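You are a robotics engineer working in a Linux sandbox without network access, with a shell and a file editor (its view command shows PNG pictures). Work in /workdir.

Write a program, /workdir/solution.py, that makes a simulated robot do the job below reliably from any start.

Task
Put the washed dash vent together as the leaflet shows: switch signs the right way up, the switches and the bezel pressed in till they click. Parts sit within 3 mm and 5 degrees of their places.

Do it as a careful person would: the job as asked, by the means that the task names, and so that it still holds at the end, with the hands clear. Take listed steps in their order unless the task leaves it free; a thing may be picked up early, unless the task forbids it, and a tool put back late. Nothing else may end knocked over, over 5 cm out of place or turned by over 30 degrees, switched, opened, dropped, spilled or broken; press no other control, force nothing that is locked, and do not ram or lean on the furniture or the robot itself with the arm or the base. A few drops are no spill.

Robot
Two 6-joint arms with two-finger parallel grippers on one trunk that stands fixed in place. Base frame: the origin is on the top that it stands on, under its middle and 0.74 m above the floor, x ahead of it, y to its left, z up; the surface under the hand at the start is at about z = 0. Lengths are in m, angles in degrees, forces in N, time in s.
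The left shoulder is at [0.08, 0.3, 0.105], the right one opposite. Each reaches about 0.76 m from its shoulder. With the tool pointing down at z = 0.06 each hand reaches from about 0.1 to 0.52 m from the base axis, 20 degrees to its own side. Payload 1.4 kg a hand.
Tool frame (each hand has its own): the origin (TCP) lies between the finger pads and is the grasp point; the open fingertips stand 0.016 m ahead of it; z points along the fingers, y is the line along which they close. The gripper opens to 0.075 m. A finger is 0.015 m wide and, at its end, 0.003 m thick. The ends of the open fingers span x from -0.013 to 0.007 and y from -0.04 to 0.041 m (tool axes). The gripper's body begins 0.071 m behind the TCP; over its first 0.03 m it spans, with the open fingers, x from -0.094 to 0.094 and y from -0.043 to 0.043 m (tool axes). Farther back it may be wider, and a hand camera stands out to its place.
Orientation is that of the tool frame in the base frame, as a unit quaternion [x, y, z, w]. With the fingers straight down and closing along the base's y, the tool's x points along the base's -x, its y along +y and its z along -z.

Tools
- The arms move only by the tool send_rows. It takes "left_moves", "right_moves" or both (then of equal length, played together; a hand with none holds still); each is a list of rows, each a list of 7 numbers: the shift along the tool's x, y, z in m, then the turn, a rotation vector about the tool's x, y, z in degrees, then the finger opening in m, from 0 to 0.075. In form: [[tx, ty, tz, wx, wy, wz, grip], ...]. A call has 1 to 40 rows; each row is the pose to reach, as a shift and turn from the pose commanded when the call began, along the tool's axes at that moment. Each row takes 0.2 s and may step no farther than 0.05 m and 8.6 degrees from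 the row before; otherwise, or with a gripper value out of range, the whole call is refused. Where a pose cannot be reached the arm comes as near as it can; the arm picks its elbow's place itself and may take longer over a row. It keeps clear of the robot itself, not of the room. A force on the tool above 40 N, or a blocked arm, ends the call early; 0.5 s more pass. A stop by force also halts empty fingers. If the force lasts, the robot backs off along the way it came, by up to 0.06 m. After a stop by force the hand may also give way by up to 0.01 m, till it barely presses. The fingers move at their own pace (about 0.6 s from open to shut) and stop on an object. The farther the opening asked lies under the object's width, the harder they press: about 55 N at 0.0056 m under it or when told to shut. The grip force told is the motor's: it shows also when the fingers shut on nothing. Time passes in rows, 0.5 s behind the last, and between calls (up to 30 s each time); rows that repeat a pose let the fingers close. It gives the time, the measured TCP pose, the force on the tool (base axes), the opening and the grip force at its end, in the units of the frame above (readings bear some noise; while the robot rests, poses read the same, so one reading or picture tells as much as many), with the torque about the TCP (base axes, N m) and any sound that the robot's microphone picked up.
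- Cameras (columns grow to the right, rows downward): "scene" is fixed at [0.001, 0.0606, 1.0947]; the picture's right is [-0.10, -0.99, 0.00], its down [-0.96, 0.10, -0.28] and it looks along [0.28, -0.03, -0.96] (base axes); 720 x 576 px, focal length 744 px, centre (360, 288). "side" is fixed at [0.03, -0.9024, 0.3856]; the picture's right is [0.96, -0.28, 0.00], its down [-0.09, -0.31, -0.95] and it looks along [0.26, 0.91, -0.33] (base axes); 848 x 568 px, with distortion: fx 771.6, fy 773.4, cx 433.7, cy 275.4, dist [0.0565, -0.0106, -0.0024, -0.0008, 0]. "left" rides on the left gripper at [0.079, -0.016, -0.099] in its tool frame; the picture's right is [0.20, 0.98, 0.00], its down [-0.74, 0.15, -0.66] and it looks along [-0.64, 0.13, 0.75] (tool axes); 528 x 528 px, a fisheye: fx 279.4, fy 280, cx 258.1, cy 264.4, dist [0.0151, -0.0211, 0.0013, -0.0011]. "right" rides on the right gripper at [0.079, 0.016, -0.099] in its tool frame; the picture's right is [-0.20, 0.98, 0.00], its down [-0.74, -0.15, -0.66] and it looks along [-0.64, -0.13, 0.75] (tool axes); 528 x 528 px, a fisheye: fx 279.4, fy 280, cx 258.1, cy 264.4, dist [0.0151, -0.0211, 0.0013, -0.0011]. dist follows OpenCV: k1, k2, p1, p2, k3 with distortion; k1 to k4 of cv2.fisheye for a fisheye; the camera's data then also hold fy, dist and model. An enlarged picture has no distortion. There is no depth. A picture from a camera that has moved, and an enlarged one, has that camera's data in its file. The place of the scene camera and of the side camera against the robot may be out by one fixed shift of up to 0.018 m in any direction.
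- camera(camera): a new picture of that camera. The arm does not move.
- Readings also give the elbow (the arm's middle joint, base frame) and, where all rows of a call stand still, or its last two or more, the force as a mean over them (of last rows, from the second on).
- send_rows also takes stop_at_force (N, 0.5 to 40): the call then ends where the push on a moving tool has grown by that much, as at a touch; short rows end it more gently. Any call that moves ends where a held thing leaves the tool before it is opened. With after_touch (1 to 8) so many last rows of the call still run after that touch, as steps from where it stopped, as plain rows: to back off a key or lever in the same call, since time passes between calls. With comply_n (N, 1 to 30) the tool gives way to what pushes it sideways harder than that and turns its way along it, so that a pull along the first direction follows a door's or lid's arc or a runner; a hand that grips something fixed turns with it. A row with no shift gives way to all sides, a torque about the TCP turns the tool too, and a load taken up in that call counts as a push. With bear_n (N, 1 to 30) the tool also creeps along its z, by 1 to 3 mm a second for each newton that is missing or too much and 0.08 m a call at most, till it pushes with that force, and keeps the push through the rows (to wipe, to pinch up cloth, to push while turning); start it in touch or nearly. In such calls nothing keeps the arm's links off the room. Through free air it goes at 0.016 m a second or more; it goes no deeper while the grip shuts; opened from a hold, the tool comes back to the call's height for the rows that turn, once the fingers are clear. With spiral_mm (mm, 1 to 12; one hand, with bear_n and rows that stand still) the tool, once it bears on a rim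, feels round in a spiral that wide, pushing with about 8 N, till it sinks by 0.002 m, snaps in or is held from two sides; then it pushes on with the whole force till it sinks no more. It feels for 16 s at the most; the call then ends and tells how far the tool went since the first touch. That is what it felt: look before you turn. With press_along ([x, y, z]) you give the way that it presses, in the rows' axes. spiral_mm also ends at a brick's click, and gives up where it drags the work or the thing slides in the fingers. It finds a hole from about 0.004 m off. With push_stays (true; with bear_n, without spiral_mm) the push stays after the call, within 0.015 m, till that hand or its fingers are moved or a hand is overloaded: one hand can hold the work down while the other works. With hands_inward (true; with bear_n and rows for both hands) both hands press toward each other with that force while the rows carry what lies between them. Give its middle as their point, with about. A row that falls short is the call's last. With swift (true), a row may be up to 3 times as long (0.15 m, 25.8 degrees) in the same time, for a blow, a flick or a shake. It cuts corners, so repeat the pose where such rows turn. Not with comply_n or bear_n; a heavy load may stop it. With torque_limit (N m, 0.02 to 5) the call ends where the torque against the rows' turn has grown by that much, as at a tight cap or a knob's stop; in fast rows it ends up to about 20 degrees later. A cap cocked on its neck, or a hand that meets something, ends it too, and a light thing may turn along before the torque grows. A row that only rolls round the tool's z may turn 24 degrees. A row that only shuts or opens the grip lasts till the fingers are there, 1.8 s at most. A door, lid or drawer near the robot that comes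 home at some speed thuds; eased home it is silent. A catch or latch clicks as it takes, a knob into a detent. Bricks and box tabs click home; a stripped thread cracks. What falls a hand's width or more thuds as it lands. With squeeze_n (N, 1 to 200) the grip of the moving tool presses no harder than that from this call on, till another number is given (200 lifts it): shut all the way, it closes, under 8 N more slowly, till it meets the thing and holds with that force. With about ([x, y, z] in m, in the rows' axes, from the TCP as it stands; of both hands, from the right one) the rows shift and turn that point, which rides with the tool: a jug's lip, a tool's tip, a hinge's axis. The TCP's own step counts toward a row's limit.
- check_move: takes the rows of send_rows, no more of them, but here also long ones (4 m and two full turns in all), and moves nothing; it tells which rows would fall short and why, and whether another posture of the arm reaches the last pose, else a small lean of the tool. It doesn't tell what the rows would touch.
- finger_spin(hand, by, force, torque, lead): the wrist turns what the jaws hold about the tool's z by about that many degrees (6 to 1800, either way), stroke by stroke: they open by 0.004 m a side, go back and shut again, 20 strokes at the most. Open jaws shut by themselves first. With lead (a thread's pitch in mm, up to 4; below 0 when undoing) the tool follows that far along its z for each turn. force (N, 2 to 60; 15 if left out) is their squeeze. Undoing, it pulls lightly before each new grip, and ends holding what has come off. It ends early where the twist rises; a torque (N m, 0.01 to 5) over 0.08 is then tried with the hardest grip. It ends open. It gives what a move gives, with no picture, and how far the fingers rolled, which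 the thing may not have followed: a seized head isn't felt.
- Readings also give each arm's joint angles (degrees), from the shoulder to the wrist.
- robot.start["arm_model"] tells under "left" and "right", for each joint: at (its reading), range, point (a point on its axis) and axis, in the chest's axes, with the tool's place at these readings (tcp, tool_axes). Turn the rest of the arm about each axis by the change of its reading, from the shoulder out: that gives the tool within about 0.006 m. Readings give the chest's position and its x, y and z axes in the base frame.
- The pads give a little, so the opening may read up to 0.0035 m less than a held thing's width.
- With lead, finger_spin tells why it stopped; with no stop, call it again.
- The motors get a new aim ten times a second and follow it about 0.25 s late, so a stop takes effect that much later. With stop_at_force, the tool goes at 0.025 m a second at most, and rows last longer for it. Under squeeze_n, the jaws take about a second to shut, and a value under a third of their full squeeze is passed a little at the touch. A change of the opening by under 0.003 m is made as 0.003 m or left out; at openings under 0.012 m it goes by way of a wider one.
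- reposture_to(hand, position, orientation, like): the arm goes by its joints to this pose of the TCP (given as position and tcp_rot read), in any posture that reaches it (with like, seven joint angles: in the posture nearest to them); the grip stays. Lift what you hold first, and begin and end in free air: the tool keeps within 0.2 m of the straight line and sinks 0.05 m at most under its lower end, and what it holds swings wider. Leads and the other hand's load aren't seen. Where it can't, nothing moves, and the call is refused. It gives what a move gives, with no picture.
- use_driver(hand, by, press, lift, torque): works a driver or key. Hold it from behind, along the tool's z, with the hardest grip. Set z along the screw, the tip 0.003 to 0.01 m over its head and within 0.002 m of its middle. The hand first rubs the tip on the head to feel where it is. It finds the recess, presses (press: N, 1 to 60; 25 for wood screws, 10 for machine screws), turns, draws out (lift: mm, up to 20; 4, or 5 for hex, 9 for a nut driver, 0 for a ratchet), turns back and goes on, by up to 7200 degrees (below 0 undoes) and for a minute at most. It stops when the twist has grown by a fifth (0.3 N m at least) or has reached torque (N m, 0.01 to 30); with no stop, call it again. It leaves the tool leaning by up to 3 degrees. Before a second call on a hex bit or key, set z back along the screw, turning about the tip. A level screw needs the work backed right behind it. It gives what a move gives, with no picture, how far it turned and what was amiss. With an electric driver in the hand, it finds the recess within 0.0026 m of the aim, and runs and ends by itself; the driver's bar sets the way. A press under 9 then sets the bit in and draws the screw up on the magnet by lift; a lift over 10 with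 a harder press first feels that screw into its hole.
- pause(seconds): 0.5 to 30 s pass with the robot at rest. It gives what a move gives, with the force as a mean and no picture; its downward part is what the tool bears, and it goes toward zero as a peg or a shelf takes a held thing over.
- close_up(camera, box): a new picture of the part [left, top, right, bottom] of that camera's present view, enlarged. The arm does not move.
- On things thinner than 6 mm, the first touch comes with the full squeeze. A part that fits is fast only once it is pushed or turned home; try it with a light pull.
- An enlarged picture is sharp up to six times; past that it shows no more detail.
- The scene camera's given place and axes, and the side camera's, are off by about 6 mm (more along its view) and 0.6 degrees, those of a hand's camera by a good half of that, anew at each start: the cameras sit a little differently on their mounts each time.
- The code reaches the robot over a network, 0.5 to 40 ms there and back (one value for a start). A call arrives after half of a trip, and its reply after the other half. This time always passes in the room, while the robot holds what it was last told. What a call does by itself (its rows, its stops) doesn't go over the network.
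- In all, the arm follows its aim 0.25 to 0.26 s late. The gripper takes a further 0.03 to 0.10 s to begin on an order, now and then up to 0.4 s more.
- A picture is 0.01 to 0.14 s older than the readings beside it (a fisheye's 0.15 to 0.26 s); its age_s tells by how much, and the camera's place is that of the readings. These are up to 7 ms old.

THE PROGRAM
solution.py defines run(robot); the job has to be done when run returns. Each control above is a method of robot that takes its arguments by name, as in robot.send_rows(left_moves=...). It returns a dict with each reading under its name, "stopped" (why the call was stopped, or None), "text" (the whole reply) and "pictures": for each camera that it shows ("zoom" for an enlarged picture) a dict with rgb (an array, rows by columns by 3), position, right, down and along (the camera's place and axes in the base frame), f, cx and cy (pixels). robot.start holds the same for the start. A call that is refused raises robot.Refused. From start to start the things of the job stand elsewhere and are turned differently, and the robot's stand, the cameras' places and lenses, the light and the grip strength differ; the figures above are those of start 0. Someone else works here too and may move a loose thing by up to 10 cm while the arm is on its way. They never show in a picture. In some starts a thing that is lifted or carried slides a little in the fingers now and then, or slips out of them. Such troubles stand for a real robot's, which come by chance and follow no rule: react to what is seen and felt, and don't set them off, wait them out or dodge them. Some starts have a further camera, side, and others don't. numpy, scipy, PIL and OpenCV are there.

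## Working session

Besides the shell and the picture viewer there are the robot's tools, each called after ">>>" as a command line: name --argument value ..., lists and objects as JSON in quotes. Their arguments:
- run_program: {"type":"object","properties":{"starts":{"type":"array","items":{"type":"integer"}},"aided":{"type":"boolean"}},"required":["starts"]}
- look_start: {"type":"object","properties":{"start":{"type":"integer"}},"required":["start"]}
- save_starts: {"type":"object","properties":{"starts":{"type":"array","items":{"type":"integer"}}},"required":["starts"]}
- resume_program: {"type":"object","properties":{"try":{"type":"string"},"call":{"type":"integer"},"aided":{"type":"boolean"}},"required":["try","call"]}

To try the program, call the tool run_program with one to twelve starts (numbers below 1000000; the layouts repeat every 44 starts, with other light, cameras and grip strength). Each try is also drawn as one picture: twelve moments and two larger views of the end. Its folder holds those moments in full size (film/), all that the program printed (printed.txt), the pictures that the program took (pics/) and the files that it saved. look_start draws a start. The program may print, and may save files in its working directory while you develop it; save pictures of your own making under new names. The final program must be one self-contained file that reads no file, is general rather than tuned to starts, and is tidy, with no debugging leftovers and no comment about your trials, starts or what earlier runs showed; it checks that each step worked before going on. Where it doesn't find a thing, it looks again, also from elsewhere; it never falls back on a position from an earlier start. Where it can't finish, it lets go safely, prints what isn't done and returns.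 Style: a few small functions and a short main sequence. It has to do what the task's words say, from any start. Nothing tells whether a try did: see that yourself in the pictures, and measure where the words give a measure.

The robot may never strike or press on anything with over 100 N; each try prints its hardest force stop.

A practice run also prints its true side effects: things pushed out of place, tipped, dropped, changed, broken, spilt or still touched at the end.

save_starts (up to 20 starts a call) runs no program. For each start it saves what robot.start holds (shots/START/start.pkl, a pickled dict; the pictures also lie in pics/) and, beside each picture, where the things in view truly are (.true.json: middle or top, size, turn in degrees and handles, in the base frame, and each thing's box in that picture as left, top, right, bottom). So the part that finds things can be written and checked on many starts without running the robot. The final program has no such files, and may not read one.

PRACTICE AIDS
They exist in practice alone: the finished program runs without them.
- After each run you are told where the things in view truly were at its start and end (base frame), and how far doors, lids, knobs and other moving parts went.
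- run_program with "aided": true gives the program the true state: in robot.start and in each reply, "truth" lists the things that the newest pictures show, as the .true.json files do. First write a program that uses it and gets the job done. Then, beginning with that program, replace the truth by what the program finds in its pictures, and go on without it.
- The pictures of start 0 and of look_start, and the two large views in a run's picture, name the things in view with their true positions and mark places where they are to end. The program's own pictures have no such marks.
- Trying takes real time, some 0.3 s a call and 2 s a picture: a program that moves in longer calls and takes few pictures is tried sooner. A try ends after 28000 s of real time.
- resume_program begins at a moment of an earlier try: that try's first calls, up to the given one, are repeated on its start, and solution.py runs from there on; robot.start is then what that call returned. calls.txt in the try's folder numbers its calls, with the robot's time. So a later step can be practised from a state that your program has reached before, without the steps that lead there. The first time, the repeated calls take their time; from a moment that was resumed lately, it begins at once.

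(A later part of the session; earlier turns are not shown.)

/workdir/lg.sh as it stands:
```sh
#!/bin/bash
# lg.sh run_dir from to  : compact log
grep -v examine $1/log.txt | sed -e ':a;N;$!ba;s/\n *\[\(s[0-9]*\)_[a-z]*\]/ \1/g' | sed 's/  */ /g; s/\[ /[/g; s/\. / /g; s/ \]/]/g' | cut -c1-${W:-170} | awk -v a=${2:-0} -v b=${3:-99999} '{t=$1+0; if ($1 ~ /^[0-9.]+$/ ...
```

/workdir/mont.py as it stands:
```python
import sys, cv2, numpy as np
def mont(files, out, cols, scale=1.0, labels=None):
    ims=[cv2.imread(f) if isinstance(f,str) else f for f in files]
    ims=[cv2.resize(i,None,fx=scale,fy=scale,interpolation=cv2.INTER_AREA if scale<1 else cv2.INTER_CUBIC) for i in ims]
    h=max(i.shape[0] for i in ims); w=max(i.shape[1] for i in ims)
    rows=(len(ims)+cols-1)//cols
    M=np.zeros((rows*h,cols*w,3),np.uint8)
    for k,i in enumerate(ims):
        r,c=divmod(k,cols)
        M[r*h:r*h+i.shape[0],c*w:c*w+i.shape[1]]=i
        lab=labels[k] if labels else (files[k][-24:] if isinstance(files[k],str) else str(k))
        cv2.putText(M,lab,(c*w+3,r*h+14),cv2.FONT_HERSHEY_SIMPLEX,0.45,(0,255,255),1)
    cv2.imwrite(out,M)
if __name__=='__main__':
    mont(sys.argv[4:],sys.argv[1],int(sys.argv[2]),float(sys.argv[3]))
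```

```bash
cd /workdir; tail -12 runs/028_start2/log.txt; echo; W=220 ./lg.sh runs/028_start0 0 260 | grep -v 'reach' | head -90
```

```text
    def run(robot): _run(Spy(robot))
                    ~~~~^^^^^^^^^^^^
  File "solution.py", line 1793, in run
    while steps and persist(bench, install, steps, tries=12):
                    ~~~~~~~^^^^^^^^^^^^^^^^^^^^^^^^^^^^^^^^^
  File "solution.py", line 1880, in persist
    if action is install: note('done' if r else 'FAILED',16-len(a[0]),'real %.0f'%(time.time()-_t0)); keep(bench)
                                                                                                      ~~~~^^^^^^^
  File "solution.py", line 1864, in keep
    pickle.dump((enc(bench),_W[0]),open('state_%d.pkl'%_n[0],'wb')); note('state',_n[0])
    ~~~~~~~~~~~^^^^^^^^^^^^^^^^^^^^^^^^^^^^^^^^^^^^^^^^^^^^^^^^^^^^
_pickle.PicklingError: Can't pickle <class '<run_path>.Shape'>: import of module '<run_path>' failed

 8.5 mount left 0.79 [80.3 -16.2 -101.5]
 8.5 locate left 0.82 0.81 500 [2.6 11.4 -3.2 0.6 -0.5 -1]
 11.0 locate left 0.84 0.82 500 [1.7 1.4 0.3 -0.3 0.4 -0.1]
 25.4 mount right 0.77 [80.5 15.5 -94.5]
 25.4 locate wider 0.34 0.90
 25.4 locate right 0.90 0.89 500 [-14.7 4.3 -0.3 2.8 -0.9 2.4]
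 28.4 locate right 0.94 0.93 500 [1.6 2.8 -0.4 -0.1 0.1 0.1]
 36.1 survey [('beze', 142, 14, 17, 0.91), ('slid', 234, 330, 5, 0.75), ('slid', -222, 93, 5, 0.54), ('haza', 221, -282, 28, 0.86), ('demi', 32, -447, 28, 0.77), ('shor', -30, -275, 27, 1.62), ('shor', 2, -275, 27, 1.59)
 36.1 pick short vane right [-30 -275 27.] width 4.0 tool z [0 5 -8.7] (0, 0)
 51.8 locate right 0.89 0.86 500 [1.6 -0.2 -0.6 -0.1 0.2 0.2]
 51.8 sight short vane 0.71 0.70 176 [-0.5 0.4 -0.9 0.4 0.4 -0.1] TRUE [-30 -275 16.] err [-0.4 0.5 -1.4] tilt 0/0 yaw -90 s001
 53.6 sight short vane 0.74 0.72 167 [-0.4 1 0 1.9 0.7 0.1] TRUE [-30 -275 16.] err [-0.4 1.6 -1.4] tilt 0/2 yaw -90 s002
 56.0 CALL 36 {} stopped in row 1 (right hand): the force on the tool passed its limit at 40 N (the readings are from after the stop); the commanded pose is now the measured one | right joints allow a turn about the tool
 56.0 closed 4.5 of 4.0
 58.5 hold 0.86 0.69 119 [-0.4 -0.2 -0.5 0.7 -1.3 -0.8] op 3.0 TRUE [-32 -275 63.] err [-1.6 2 -0.1] tilt 0/2 yaw -89 s003
 58.5 seat short vane right [0 86 78.] tool z [4.8 0.1 -8.8]
 63.8 locate right 0.83 0.81 500 [3 1.5 1.1 -0.2 -0 -0.1]
 63.8 hold wider 0.73 0.61 first 0.73 0.63
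 63.8 hold 0.73 0.63 121 [-0.2 -0.2 0.2 0.8 0.1 -0.8] op 3.0 TRUE [-6 87 102.] err [2 0.6 -1.2] tilt 3/1 yaw -180 s004
 63.8 register 0.92 500 [0.1 -0.1 0.1 -0 -0.1 -0]
 63.8 aim off [-3.7 1.4 34.1 0.6 1.5 0.6]
 69.4 hold 0.78 0.64 120 [0.2 -0.3 -0.9 0.1 0.1 -0.3] op 3.0 TRUE [-2 86 87.] err [0.9 0.2 0] tilt 1/0 yaw 179 s005
 69.4 register 0.92 500 [-0 -0.1 -0.2 -0 0 -0.1]
 69.4 aim off [-1.2 -0.1 20.7 0.7 0 -0.1]
 71.7 hold wider 0.69 0.55 first 0.57 0.41
 71.7 hold 0.57 0.41 119 [-0.4 -0.4 -1 -0.2 -0.5 0.1] op 3.0 TRUE [-2 86 68.] err [2.5 -0.2 0.5] tilt 1/0 yaw -180 s006
 71.7 register 0.91 500 [1.2 0.2 0.1 0 0 -0.1]
 71.7 aim off [-0.5 -0.1 1.3 0.7 -0.5 0.4]
 85.0 locate right 0.88 0.87 500 [-0.5 -0.8 -0.5 0.2 0 -0.2]
 85.0 register 0.93 500 [-0 -0 0.2 0.1 0 -0]
 85.0 inspect short vane seat 0.74 0.22 198 [-0.1 -0 -0.2 2.3 0.2 -0.1] astray 0.77 0.62 214 [-7.4 -0 -0.2 2.4 -1.6 -1.3] TRUE [0 86 31.] err [0 0 0.3] tilt 0/0 yaw 180 s007
 85.0 pick short vane left [-7.4 86 42.6] width 4.0 tool z [2 -0 -9.8] (0, 0)
 101.5 locate left 0.84 0.81 500 [0.4 0.1 -0.9 0.1 0.3 -0.2]
 101.5 register 0.90 462 [-0 -0.2 0 -0 0 -0]
 101.5 sight short vane 0.58 0.41 156 [-5.1 0 0.3 1.2 -0.8 0.1] TRUE [0 86 31.] err [-11.9 0.7 0.5] tilt 0/4 yaw 180 s008
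 105.4 register 0.90 206 [0.2 -0 -0.3 -0 -0 0.1]
 105.4 sight short vane 0.48 0.36 142 [-3.3 0.3 -1.7 0.7 -0.2 0.8] TRUE [0 86 31.] err [-15.2 1.1 -1.2] tilt 0/4 yaw 180 s009
 109.8 closed 3.0 of 4.0
 112.4 hold wider 0.44 0.38 first 0.43 0.33
 112.4 hold 0.43 0.33 103 [0.1 0.1 -0.3 0.6 1.2 1] op 3.0 TRUE [-2 87 95.] err [-13.6 0.7 -1.2] tilt 1/0 yaw 180 s010
 112.4 seat short vane left [0 86 78.] tool z [1.8 0.1 -9.8]
 113.9 locate left 0.86 0.83 500 [0.3 -0.1 -0.5 0 0 0]
 113.9 hold wider 0.50 0.44 first 0.39 0.09
 113.9 hold 0.39 0.09 103 [0.3 0 0.4 -0.8 0.4 0.9] op 3.0 TRUE [13 87 95.] err [-15.3 -0 -0.3] tilt 2/2 yaw -179 s011
 113.9 register 0.91 500 [0 -0.2 0.1 -0 -0 -0]
 113.9 aim off [-2.4 0.4 28.1 2 -0.6 -0.1]
 123.3 hold wider 0.48 0.43 first 0.27 0.25
 123.3 hold 0.27 0.25 109 [1.6 0.3 -0.3 1.7 -0 1.3] op 3.0 TRUE [13 88 85.] err [-16.1 -0.8 0.4] tilt 3/2 yaw -179 s012
 123.3 register 0.91 500 [-0 0.3 0.4 -0.1 0 0]
 123.3 aim off [-1.4 1.2 18 0.1 0.6 -0.1]
 125.4 hold wider 0.37 0.32 first 0.31 0.10
 125.4 hold 0.31 0.10 102 [-0.2 0.1 0.1 -1.1 0.1 0.1] op 3.0 TRUE [17 86 80.] err [-15.3 -0.7 0.2] tilt 2/1 yaw -179 s013
 125.4 register 0.91 496 [-0.3 0.6 0.4 -0.1 0 -0.1]
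 125.4 aim off [1.4 -0.2 13 -0.4 -1 -0]
 133.8 hold wider 0.53 0.47 first 0.31 0.12
 133.8 hold 0.31 0.12 103 [0.3 0.1 0 -0.7 -0.5 0.1] op 3.0 TRUE [17 85 87.] err [-15.5 -0.6 -0.5] tilt 2/1 yaw -179 s014
 133.8 register 0.91 500 [-0.2 0 -0.1 0 -0 -0]
 133.8 aim off [1.7 -1.6 19.9 -0.3 -0.3 0.3]
 136.1 hold wider 0.34 0.25 first 0.30 0.08
 136.1 hold 0.30 0.08 101 [-0.3 0.1 -0 -0.8 0.3 -0.1] op 3.0 TRUE [16 86 80.] err [-13.4 0 -0.3] tilt 2/1 yaw -179 s015
 136.1 register 0.91 500 [0.8 -0.5 0.1 0.1 0.1 0.2]
 136.1 aim off [1.1 -0.4 12.5 -0.9 -1.1 -0.1]
 141.3 hold wider 0.71 0.57 first 0.30 0.11
 141.3 hold 0.71 0.57 13 [-5.3 -0.6 2 2.1 37.9 -1.1] op 3.0 TRUE [16 86 88.] err [-10.5 -0.5 -2.8] tilt 2/37 yaw -179 s016
 141.3 SETBACK Setback("the short vane doesn't lie in the fingers as it should") [('drop_in', 1616), ('hover', 1604), ('aim_at', 1455), ('check_hold', 1448)]
 145.5 seat short vane left [0 86 78.] tool z [7.4 0.3 -6.8]
 147.9 locate left 0.82 0.80 500 [0.2 -0.7 0.8 0.1 -0.1 0]
 147.9 hold wider 0.45 0.34 first 0.52 0.45
 147.9 hold 0.52 0.45 37 [0.1 0.1 -0 -0 -0.1 0.2] op 3.0 TRUE [9 86 113.] err [-7.3 -0.3 -7.3] tilt 35/0 yaw 178 s017
 147.9 register 0.93 500 [-0 -0 0 -0 -0 -0.]
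 147.9 aim off [1.9 -0.4 39.2 0.4 0.5 -0.2]
 155.7 hold wider 0.52 0.35 first 0.41 0.35
 155.7 hold 0.41 0.35 47 [1.1 -0.2 0.8 -0.4 -0.8 0] op 3.0 TRUE [6 87 95.] err [-6 -0.1 -8.7] tilt 36/0 yaw 179 s018
 155.7 register 0.89 500 [0.2 -0.5 -0.2 0.1 0 0.1]
 155.7 aim off [-0.5 0.4 19.7 0.1 -0.8 0.4]
 158.1 hold wider 0.04 0.03 first 0.04 0.03
 158.1 hold 0.04 0.03 37 [-0.2 0 -0.1 -0 0.1 -0] op 3.0 TRUE [5 88 69.] err [-6.2 -0.3 -7.4] tilt 35/1 yaw 178 s019
 158.1 register 0.79 500 [0.1 0.2 -0 -0 0.1 0.1]
 158.1 aim off [-1.4 1.6 -6.4 0.9 0.4 -0]
 162.7 hold wider 0.62 0.58 first 0.43 0.38
 162.7 hold 0.62 0.58 106 [1.7 -0.1 1.7 2.9 40.7 -1.1] op 3.0 TRUE [7 86 95.] err [-7.8 0.1 -14.6] tilt 35/41 yaw 179 s020
 162.7 SETBACK Setback("the short vane doesn't lie in the fingers as it should") [('drop_in', 1616), ('hover', 1604), ('aim_at', 1455), ('check_hold', 1448)]
 167.1 plan short vane cost 16.0 first 0.0
 167.1 hand over short vane from left
 174.2 locate left 0.91 0.89 500 [-0 0.1 -0.7 -0 0.1 0.2]
 174.2 hold wider 0.27 0.24 first 0.35 0.33
 174.2 hold 0.35 0.33 104 [-0.1 0.1 -0.1 -0.2 -0.9 0.3] op 3.0 TRUE [22 -24 191.] err [-15.7 -4.3 -1.1] tilt 61/95 yaw 168 s021
 182.2 locate right 0.87 0.84 500 [-0.1 -0.6 -0.8 0.1 -0.1 -0.1]
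 182.2 sight short vane 0.58 0.56 216 [-1.3 6.5 -14.2 -2 -1.1 -2.6] TRUE [23 -24 191.] err [-17.9 1.9 -15] tilt 62/96 yaw 168 s022
 187.1 sight short vane 0.40 0.30 211 [-3.2 -0.2 3.2 0.4 -1.9 0] TRUE [23 -24 191.] err [-21.2 1.4 -12] tilt 62/95 yaw 168 s023
```

```bash
cd /workdir; for s in 1 2 3 4 5; do echo == $s; W=250 ./lg.sh runs/028_start$s | grep -E 'inspect|SETB|pick|seat |aim off|sight' | head -24; done
```

```text
== 1
 35.9 pick short vane right [2 -275 27.] width 4.0 tool z [0 5 -8.7] (0, 0)
 51.0 sight short vane 0.80 0.73 176 [-0.8 0.2 -0.8 -3.4 -0.4 -0.4] TRUE [2 -275 16.] err [-0.1 0.3 -1.2] tilt 0/3 yaw -90 s001
 53.5 sight short vane 0.77 0.72 224 [0.2 0.3 -0.6 1.6 -0.2 0.1] TRUE [2 -275 16.] err [-0.2 0.6 -1.9] tilt 0/1 yaw -90 s002
 58.8 seat short vane right [0 86 78.] tool z [5 0.1 -8.7]
 64.1 aim off [-3.5 0.2 35.4 1.5 0.1 0.8]
 73.6 aim off [-1.8 1.2 19.3 0.2 -0.1 0.1]
 75.8 aim off [-2.7 0.9 12.1 1.6 -0.7 0.1]
 80.0 aim off [-0.2 0.7 20.1 -0.3 0.1 0.4]
 82.2 aim off [0.6 0 -4.5 -0.3 -0.1 -0.2]
 94.6 inspect short vane seat 0.72 0.17 198 [-0.1 -0 -0.2 1.9 0.1 -0] astray 0.78 0.58 199 [0.3 -2.6 2.6 3.2 -0.3 -0.4] TRUE [0 86 31.] err [0 0 0.3] tilt 0/0 yaw 180 s009
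 94.6 pick short vane left [0.3 83.4 45.4] width 4.0 tool z [1.8 -0 -9.8] (0, 0)
 110.8 sight short vane 0.67 0.44 174 [-4.6 2.4 -2.6 -0.8 1.4 -0.5] TRUE [0 86 31.] err [-4.5 0.3 0.3] tilt 0/2 yaw 180 s010
 114.4 sight short vane 0.84 0.53 159 [1.5 0 1.3 -2 -1.2 0.6] TRUE [0 86 31.] err [-2.8 -0 1.6] tilt 0/0 yaw 180 s011
 120.4 seat short vane left [0 86 78.] tool z [1.9 -0.1 -9.8]
 121.7 aim off [0.6 -2.1 29.1 0.2 0.3 0.1]
 129.0 aim off [0.7 -0.7 19.2 0.1 0.5 -0.2]
 131.2 aim off [-1 0.3 -2.9 -0.1 -0.5 0.2]
 144.1 inspect short vane seat 0.73 0.48 208 [0.3 0.5 -0.4 -0.8 -0.4 0.1] astray 0.85 0.80 95 [-2.5 12.6 -1.9 16.1 0.7 -0.4] TRUE [0 86 31.] err [0 0 0.3] tilt 0/0 yaw 180 s016
 144.1 SETBACK Setback('no grip gets the short vane to its place') [('install', 1753), ('advance', 1716), ('next_step', 1709), ('plan', 1079)]
 152.1 inspect short vane seat 0.45 0.20 83 [-0.3 0.1 -0.2 -1.6 0.6 0.1] astray 0.85 0.78 98 [3.6 0.4 1.6 -21.5 -2.7 2] TRUE [0 86 31.] err [0 0 0.3] tilt 0/0 yaw 180 s017
 152.1 pick short vane left [3.6 86.4 44.4] width 4.0 tool z [2.1 0.1 -9.8] (0, 0)
 157.6 sight short vane 0.56 0.42 195 [-0.6 -0.2 -2.4 -0.7 1.4 -2.2] TRUE [0 86 31.] err [3.3 -4.2 0.4] tilt 0/22 yaw 180 s018
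 159.6 sight short vane 0.61 0.55 124 [-0.1 0.1 0.5 1.5 -1.6 0.1] TRUE [0 86 31.] err [3.6 -3.8 0.7] tilt 0/20 yaw 180 s019
 164.9 seat short vane left [0 86 78.] tool z [1.9 0 -9.8]
== 2
 38.2 pick short vane right [-30 -275 27.] width 4.0 tool z [0 0 -10.] (0, 0)
 52.5 sight short vane 0.93 0.84 125 [-0.3 0.2 -0 -0.1 -1.4 -0.3] TRUE [-30 -275 16.] err [-0.3 0.5 -0.5] tilt 0/1 yaw -90 s001
 56.1 sight short vane 0.85 0.79 138 [-0.2 0.3 0.6 0.8 0.3 -0.2] TRUE [-30 -275 16.] err [-0.6 0.8 0] tilt 0/1 yaw -90 s002
 63.0 seat short vane right [0 86 78.] tool z [0 0.1 -10]
 67.3 aim off [-5.4 -1.6 28.5 0.4 0.4 0.1]
 76.6 aim off [-0.6 0 20.4 -0 -0.4 0.4]
 78.9 aim off [0.2 -0.3 -4.2 -0 -0.4 0.3]
 91.7 inspect short vane seat 0.71 0.37 207 [-0.1 -0.4 -0.5 1.5 -0.2 0.1] astray 0.68 0.62 211 [-0.8 -2.4 24.6 3.6 -3 -1.4] TRUE [1 86 31.] err [-1 0 0.3] tilt 0/0 yaw 0 s007
 pickle.dump((enc(bench),_W[0]),open('state_%d.pkl'%_n[0],'wb')); note('state',_n[0])
_pickle.PicklingError: Can't pickle <class '<run_path>.Shape'>: import of module '<run_path>' failed
== 3
 36.5 pick short vane right [-30 -275 27.] width 4.0 tool z [-0 -1.7 -9.8] (0, 0)
 48.4 sight short vane 0.91 0.74 139 [-0.2 0.2 0.3 0.2 -0.2 -0.2] TRUE [-30 -275 16.] err [-0.3 0.2 -0.2] tilt 0/0 yaw -90 s001
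 50.2 sight short vane 0.84 0.66 135 [0.6 -0.1 -0 0.5 0.5 -0.2] TRUE [-30 -275 16.] err [0.3 0 -0.2] tilt 0/0 yaw -90 s002
 55.4 seat short vane right [0 86 78.] tool z [1.8 -0.1 -9.8]
 59.7 aim off [-1.9 -2.7 26.8 -1.1 -1.7 -0.9]
 69.1 aim off [-1 -0.7 18.6 -0.5 2.1 -0.2]
 71.2 aim off [0 0.2 -1.1 0.2 -2 0.3]
 83.5 inspect short vane seat 0.76 0.42 197 [0.4 -0.2 -0.2 2.2 -0.1 -0.4] astray 0.75 0.63 214 [-8.1 -0.7 0.4 2.7 -2.3 -2] TRUE [0 86 31.] err [0 0 0.3] tilt 0/0 yaw 0 s007
 pickle.dump((enc(bench),_W[0]),open('state_%d.pkl'%_n[0],'wb')); note('state',_n[0])
_pickle.PicklingError: Can't pickle <class '<run_path>.Shape'>: import of module '<run_path>' failed
== 4
 36.9 pick short vane right [-30 -275 27.] width 4.0 tool z [0 5 -8.7] (0, 0)
 51.8 sight any 0.74 0.59 first 0.68 0.47
 51.8 sight short vane 0.68 0.47 178 [-0.3 -0 1.4 -0.8 -0.1 0.5] TRUE [-30 -275 16.] err [-0.4 -0.1 0.9] tilt 0/0 yaw -90 s001
 54.7 sight short vane 0.67 0.66 177 [0.6 1 1.1 0.8 0.2 -0.7] TRUE [-30 -275 16.] err [0.3 0.9 1.9] tilt 0/0 yaw -90 s002
 61.7 seat short vane right [0 86 78.] tool z [4.9 0.1 -8.7]
 67.0 aim off [-4.2 4.1 33.5 1.3 0.4 0]
 75.7 aim off [1.2 1 20.1 0.3 -0.4 0.2]
 78.0 aim off [0.3 0.2 3.7 0.5 -0.3 -0.1]
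 79.5 aim off [1.8 0.1 3.2 0.4 -1 -0]
 88.9 aim off [1.2 -1 17.7 -0.3 -1.2 0.6]
 91.0 aim off [-1.4 0.6 1.2 0.2 1.4 -0.9]
 96.3 aim off [-0.1 0.9 22.1 0.5 0.4 -0]
 98.6 aim off [1.9 0.3 3.2 0.4 -1.9 -0.1]
 100.1 aim off [2.1 0.2 3.4 0.3 -0.9 -0.1]
 106.3 aim off [1.7 0.2 21.4 0.3 -1.3 0.3]
 108.6 aim off [-0.4 -0 -2.9 0.1 -0 -0.4]
 121.9 inspect short vane seat 0.77 0.36 197 [0.1 -0.2 -0.4 1.8 -0 -0.1] astray 0.74 0.54 208 [-12.7 -2.4 2 2.7 -1.3 -0.8] TRUE [1 86 31.] err [-1 0 0.3] tilt 0/0 yaw -180 s015
 pickle.dump((enc(bench),_W[0]),open('state_%d.pkl'%_n[0],'wb')); note('state',_n[0])
_pickle.PicklingError: Can't pickle <class '<run_path>.Shape'>: import of module '<run_path>' failed
== 5
 35.3 pick short vane right [2 -275 27.] width 4.0 tool z [0 5 -8.7] (0, 0)
 50.6 sight short vane 0.76 0.68 176 [-0.8 0.4 -0.9 -2.1 -0.4 -0.2] TRUE [2 -275 16.] err [-0.3 0.5 -1.4] tilt 0/2 yaw -90 s001
 53.3 sight short vane 0.85 0.72 176 [-0.2 -0.1 0.4 2.1 -0.3 0.1] TRUE [2 -275 16.] err [-1 0.5 -1] tilt 0/0 yaw -90 s002
 60.3 seat short vane right [0 86 78.] tool z [4.9 0.2 -8.7]
 65.6 aim off [-4.4 0.4 32 1.3 0.9 0.7]
 75.1 aim off [-1.2 -0.2 20.7 0 -0.5 0.3]
 77.3 SETBACK Setback("the short vane doesn't lie in the fingers as it should") [('drop_in', 1617), ('lower', 1610), ('aim_at', 1455), ('check_hold', 1448)]
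 86.1 SETBACK Setback("the short vane doesn't lie in the fingers as it should") [('install', 1753), ('advance', 1722), ('hand_over', 1584), ('check_hold', 1448)]
 87.8 seat short vane right [0 86 78.] tool z [4.6 0.1 -8.9]
 90.9 aim off [1.5 -1.4 35 1.3 0.4 -0.9]
 98.6 aim off [-0.5 1.3 19.7 0.3 -0.1 0.1]
 100.8 aim off [-0.8 0.1 0.4 0.1 0.9 0.1]
 114.7 inspect short vane seat 0.70 0.26 199 [0.3 -0.1 -0.1 1.8 -0 -0.2] astray 0.76 0.63 213 [-7.4 -0.1 -0.1 1.9 -1.9 -1.6] TRUE [0 86 31.] err [0 0 0.3] tilt 0/0 yaw 180 s011
 114.7 pick short vane left [-7.4 85.9 42.7] width 4.0 tool z [2 -0.1 -9.8] (0, 0)
 131.1 sight short vane 0.69 0.57 166 [8.1 0.1 -2.2 -0.2 1.4 0.9] TRUE [0 86 31.] err [0.8 0.3 -2.1] tilt 0/1 yaw 180 s012
 133.2 sight short vane 0.81 0.52 111 [-1.1 0.2 -0.9 -1.2 -4.1 0.5] TRUE [0 86 31.] err [0.6 0.2 -3] tilt 0/4 yaw 180 s013
 139.6 seat short vane left [0 86 78.] tool z [2.1 -0.2 -9.8]
 141.1 aim off [0.4 0.2 36.1 -1.8 -1.6 0.1]
 145.6 aim off [0.3 -0.1 19.8 0.2 0.4 -0]
 147.8 aim off [-0.8 0.4 -1.6 0.2 1.9 0.4]
 160.8 inspect short vane seat 0.68 0.30 204 [0.1 0.2 -0.1 1.9 -0.2 0] astray 0.79 0.72 145 [-5.4 1.7 -0.8 25.5 0.6 -0.6] TRUE [0 86 31.] err [0 0 0.3] tilt 0/0 yaw -180 s018
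 160.8 pick short vane left [-5.4 87.7 42] width 4.0 tool z [1.6 2 -9.7] (-12, 0)
 165.2 sight short vane 0.43 0.31 177 [-0.3 -7.1 -0.5 -1.2 2.3 4.4] TRUE [0 86 31.] err [-6.3 -0.7 0] tilt 0/24 yaw -180 s019
 167.4 sight short vane 0.64 0.05 94 [-1.1 6.6 -3.9 0.6 -0.4 -3.6] TRUE [0 86 31.] err [-7.3 6 -3.8] tilt 0/24 yaw -180 s020
```

```bash
cd /workdir; python3 - <<'EOF'
import glob
from mont import mont
fs=[sorted(glob.glob('runs/028_start%d/s*_inspect.jpg'%s))[0] for s in range(6)]
mont(fs,'v/a.png',3,0.9,[f[5:] for f in fs])
EOF
```

```text
(no output)
```

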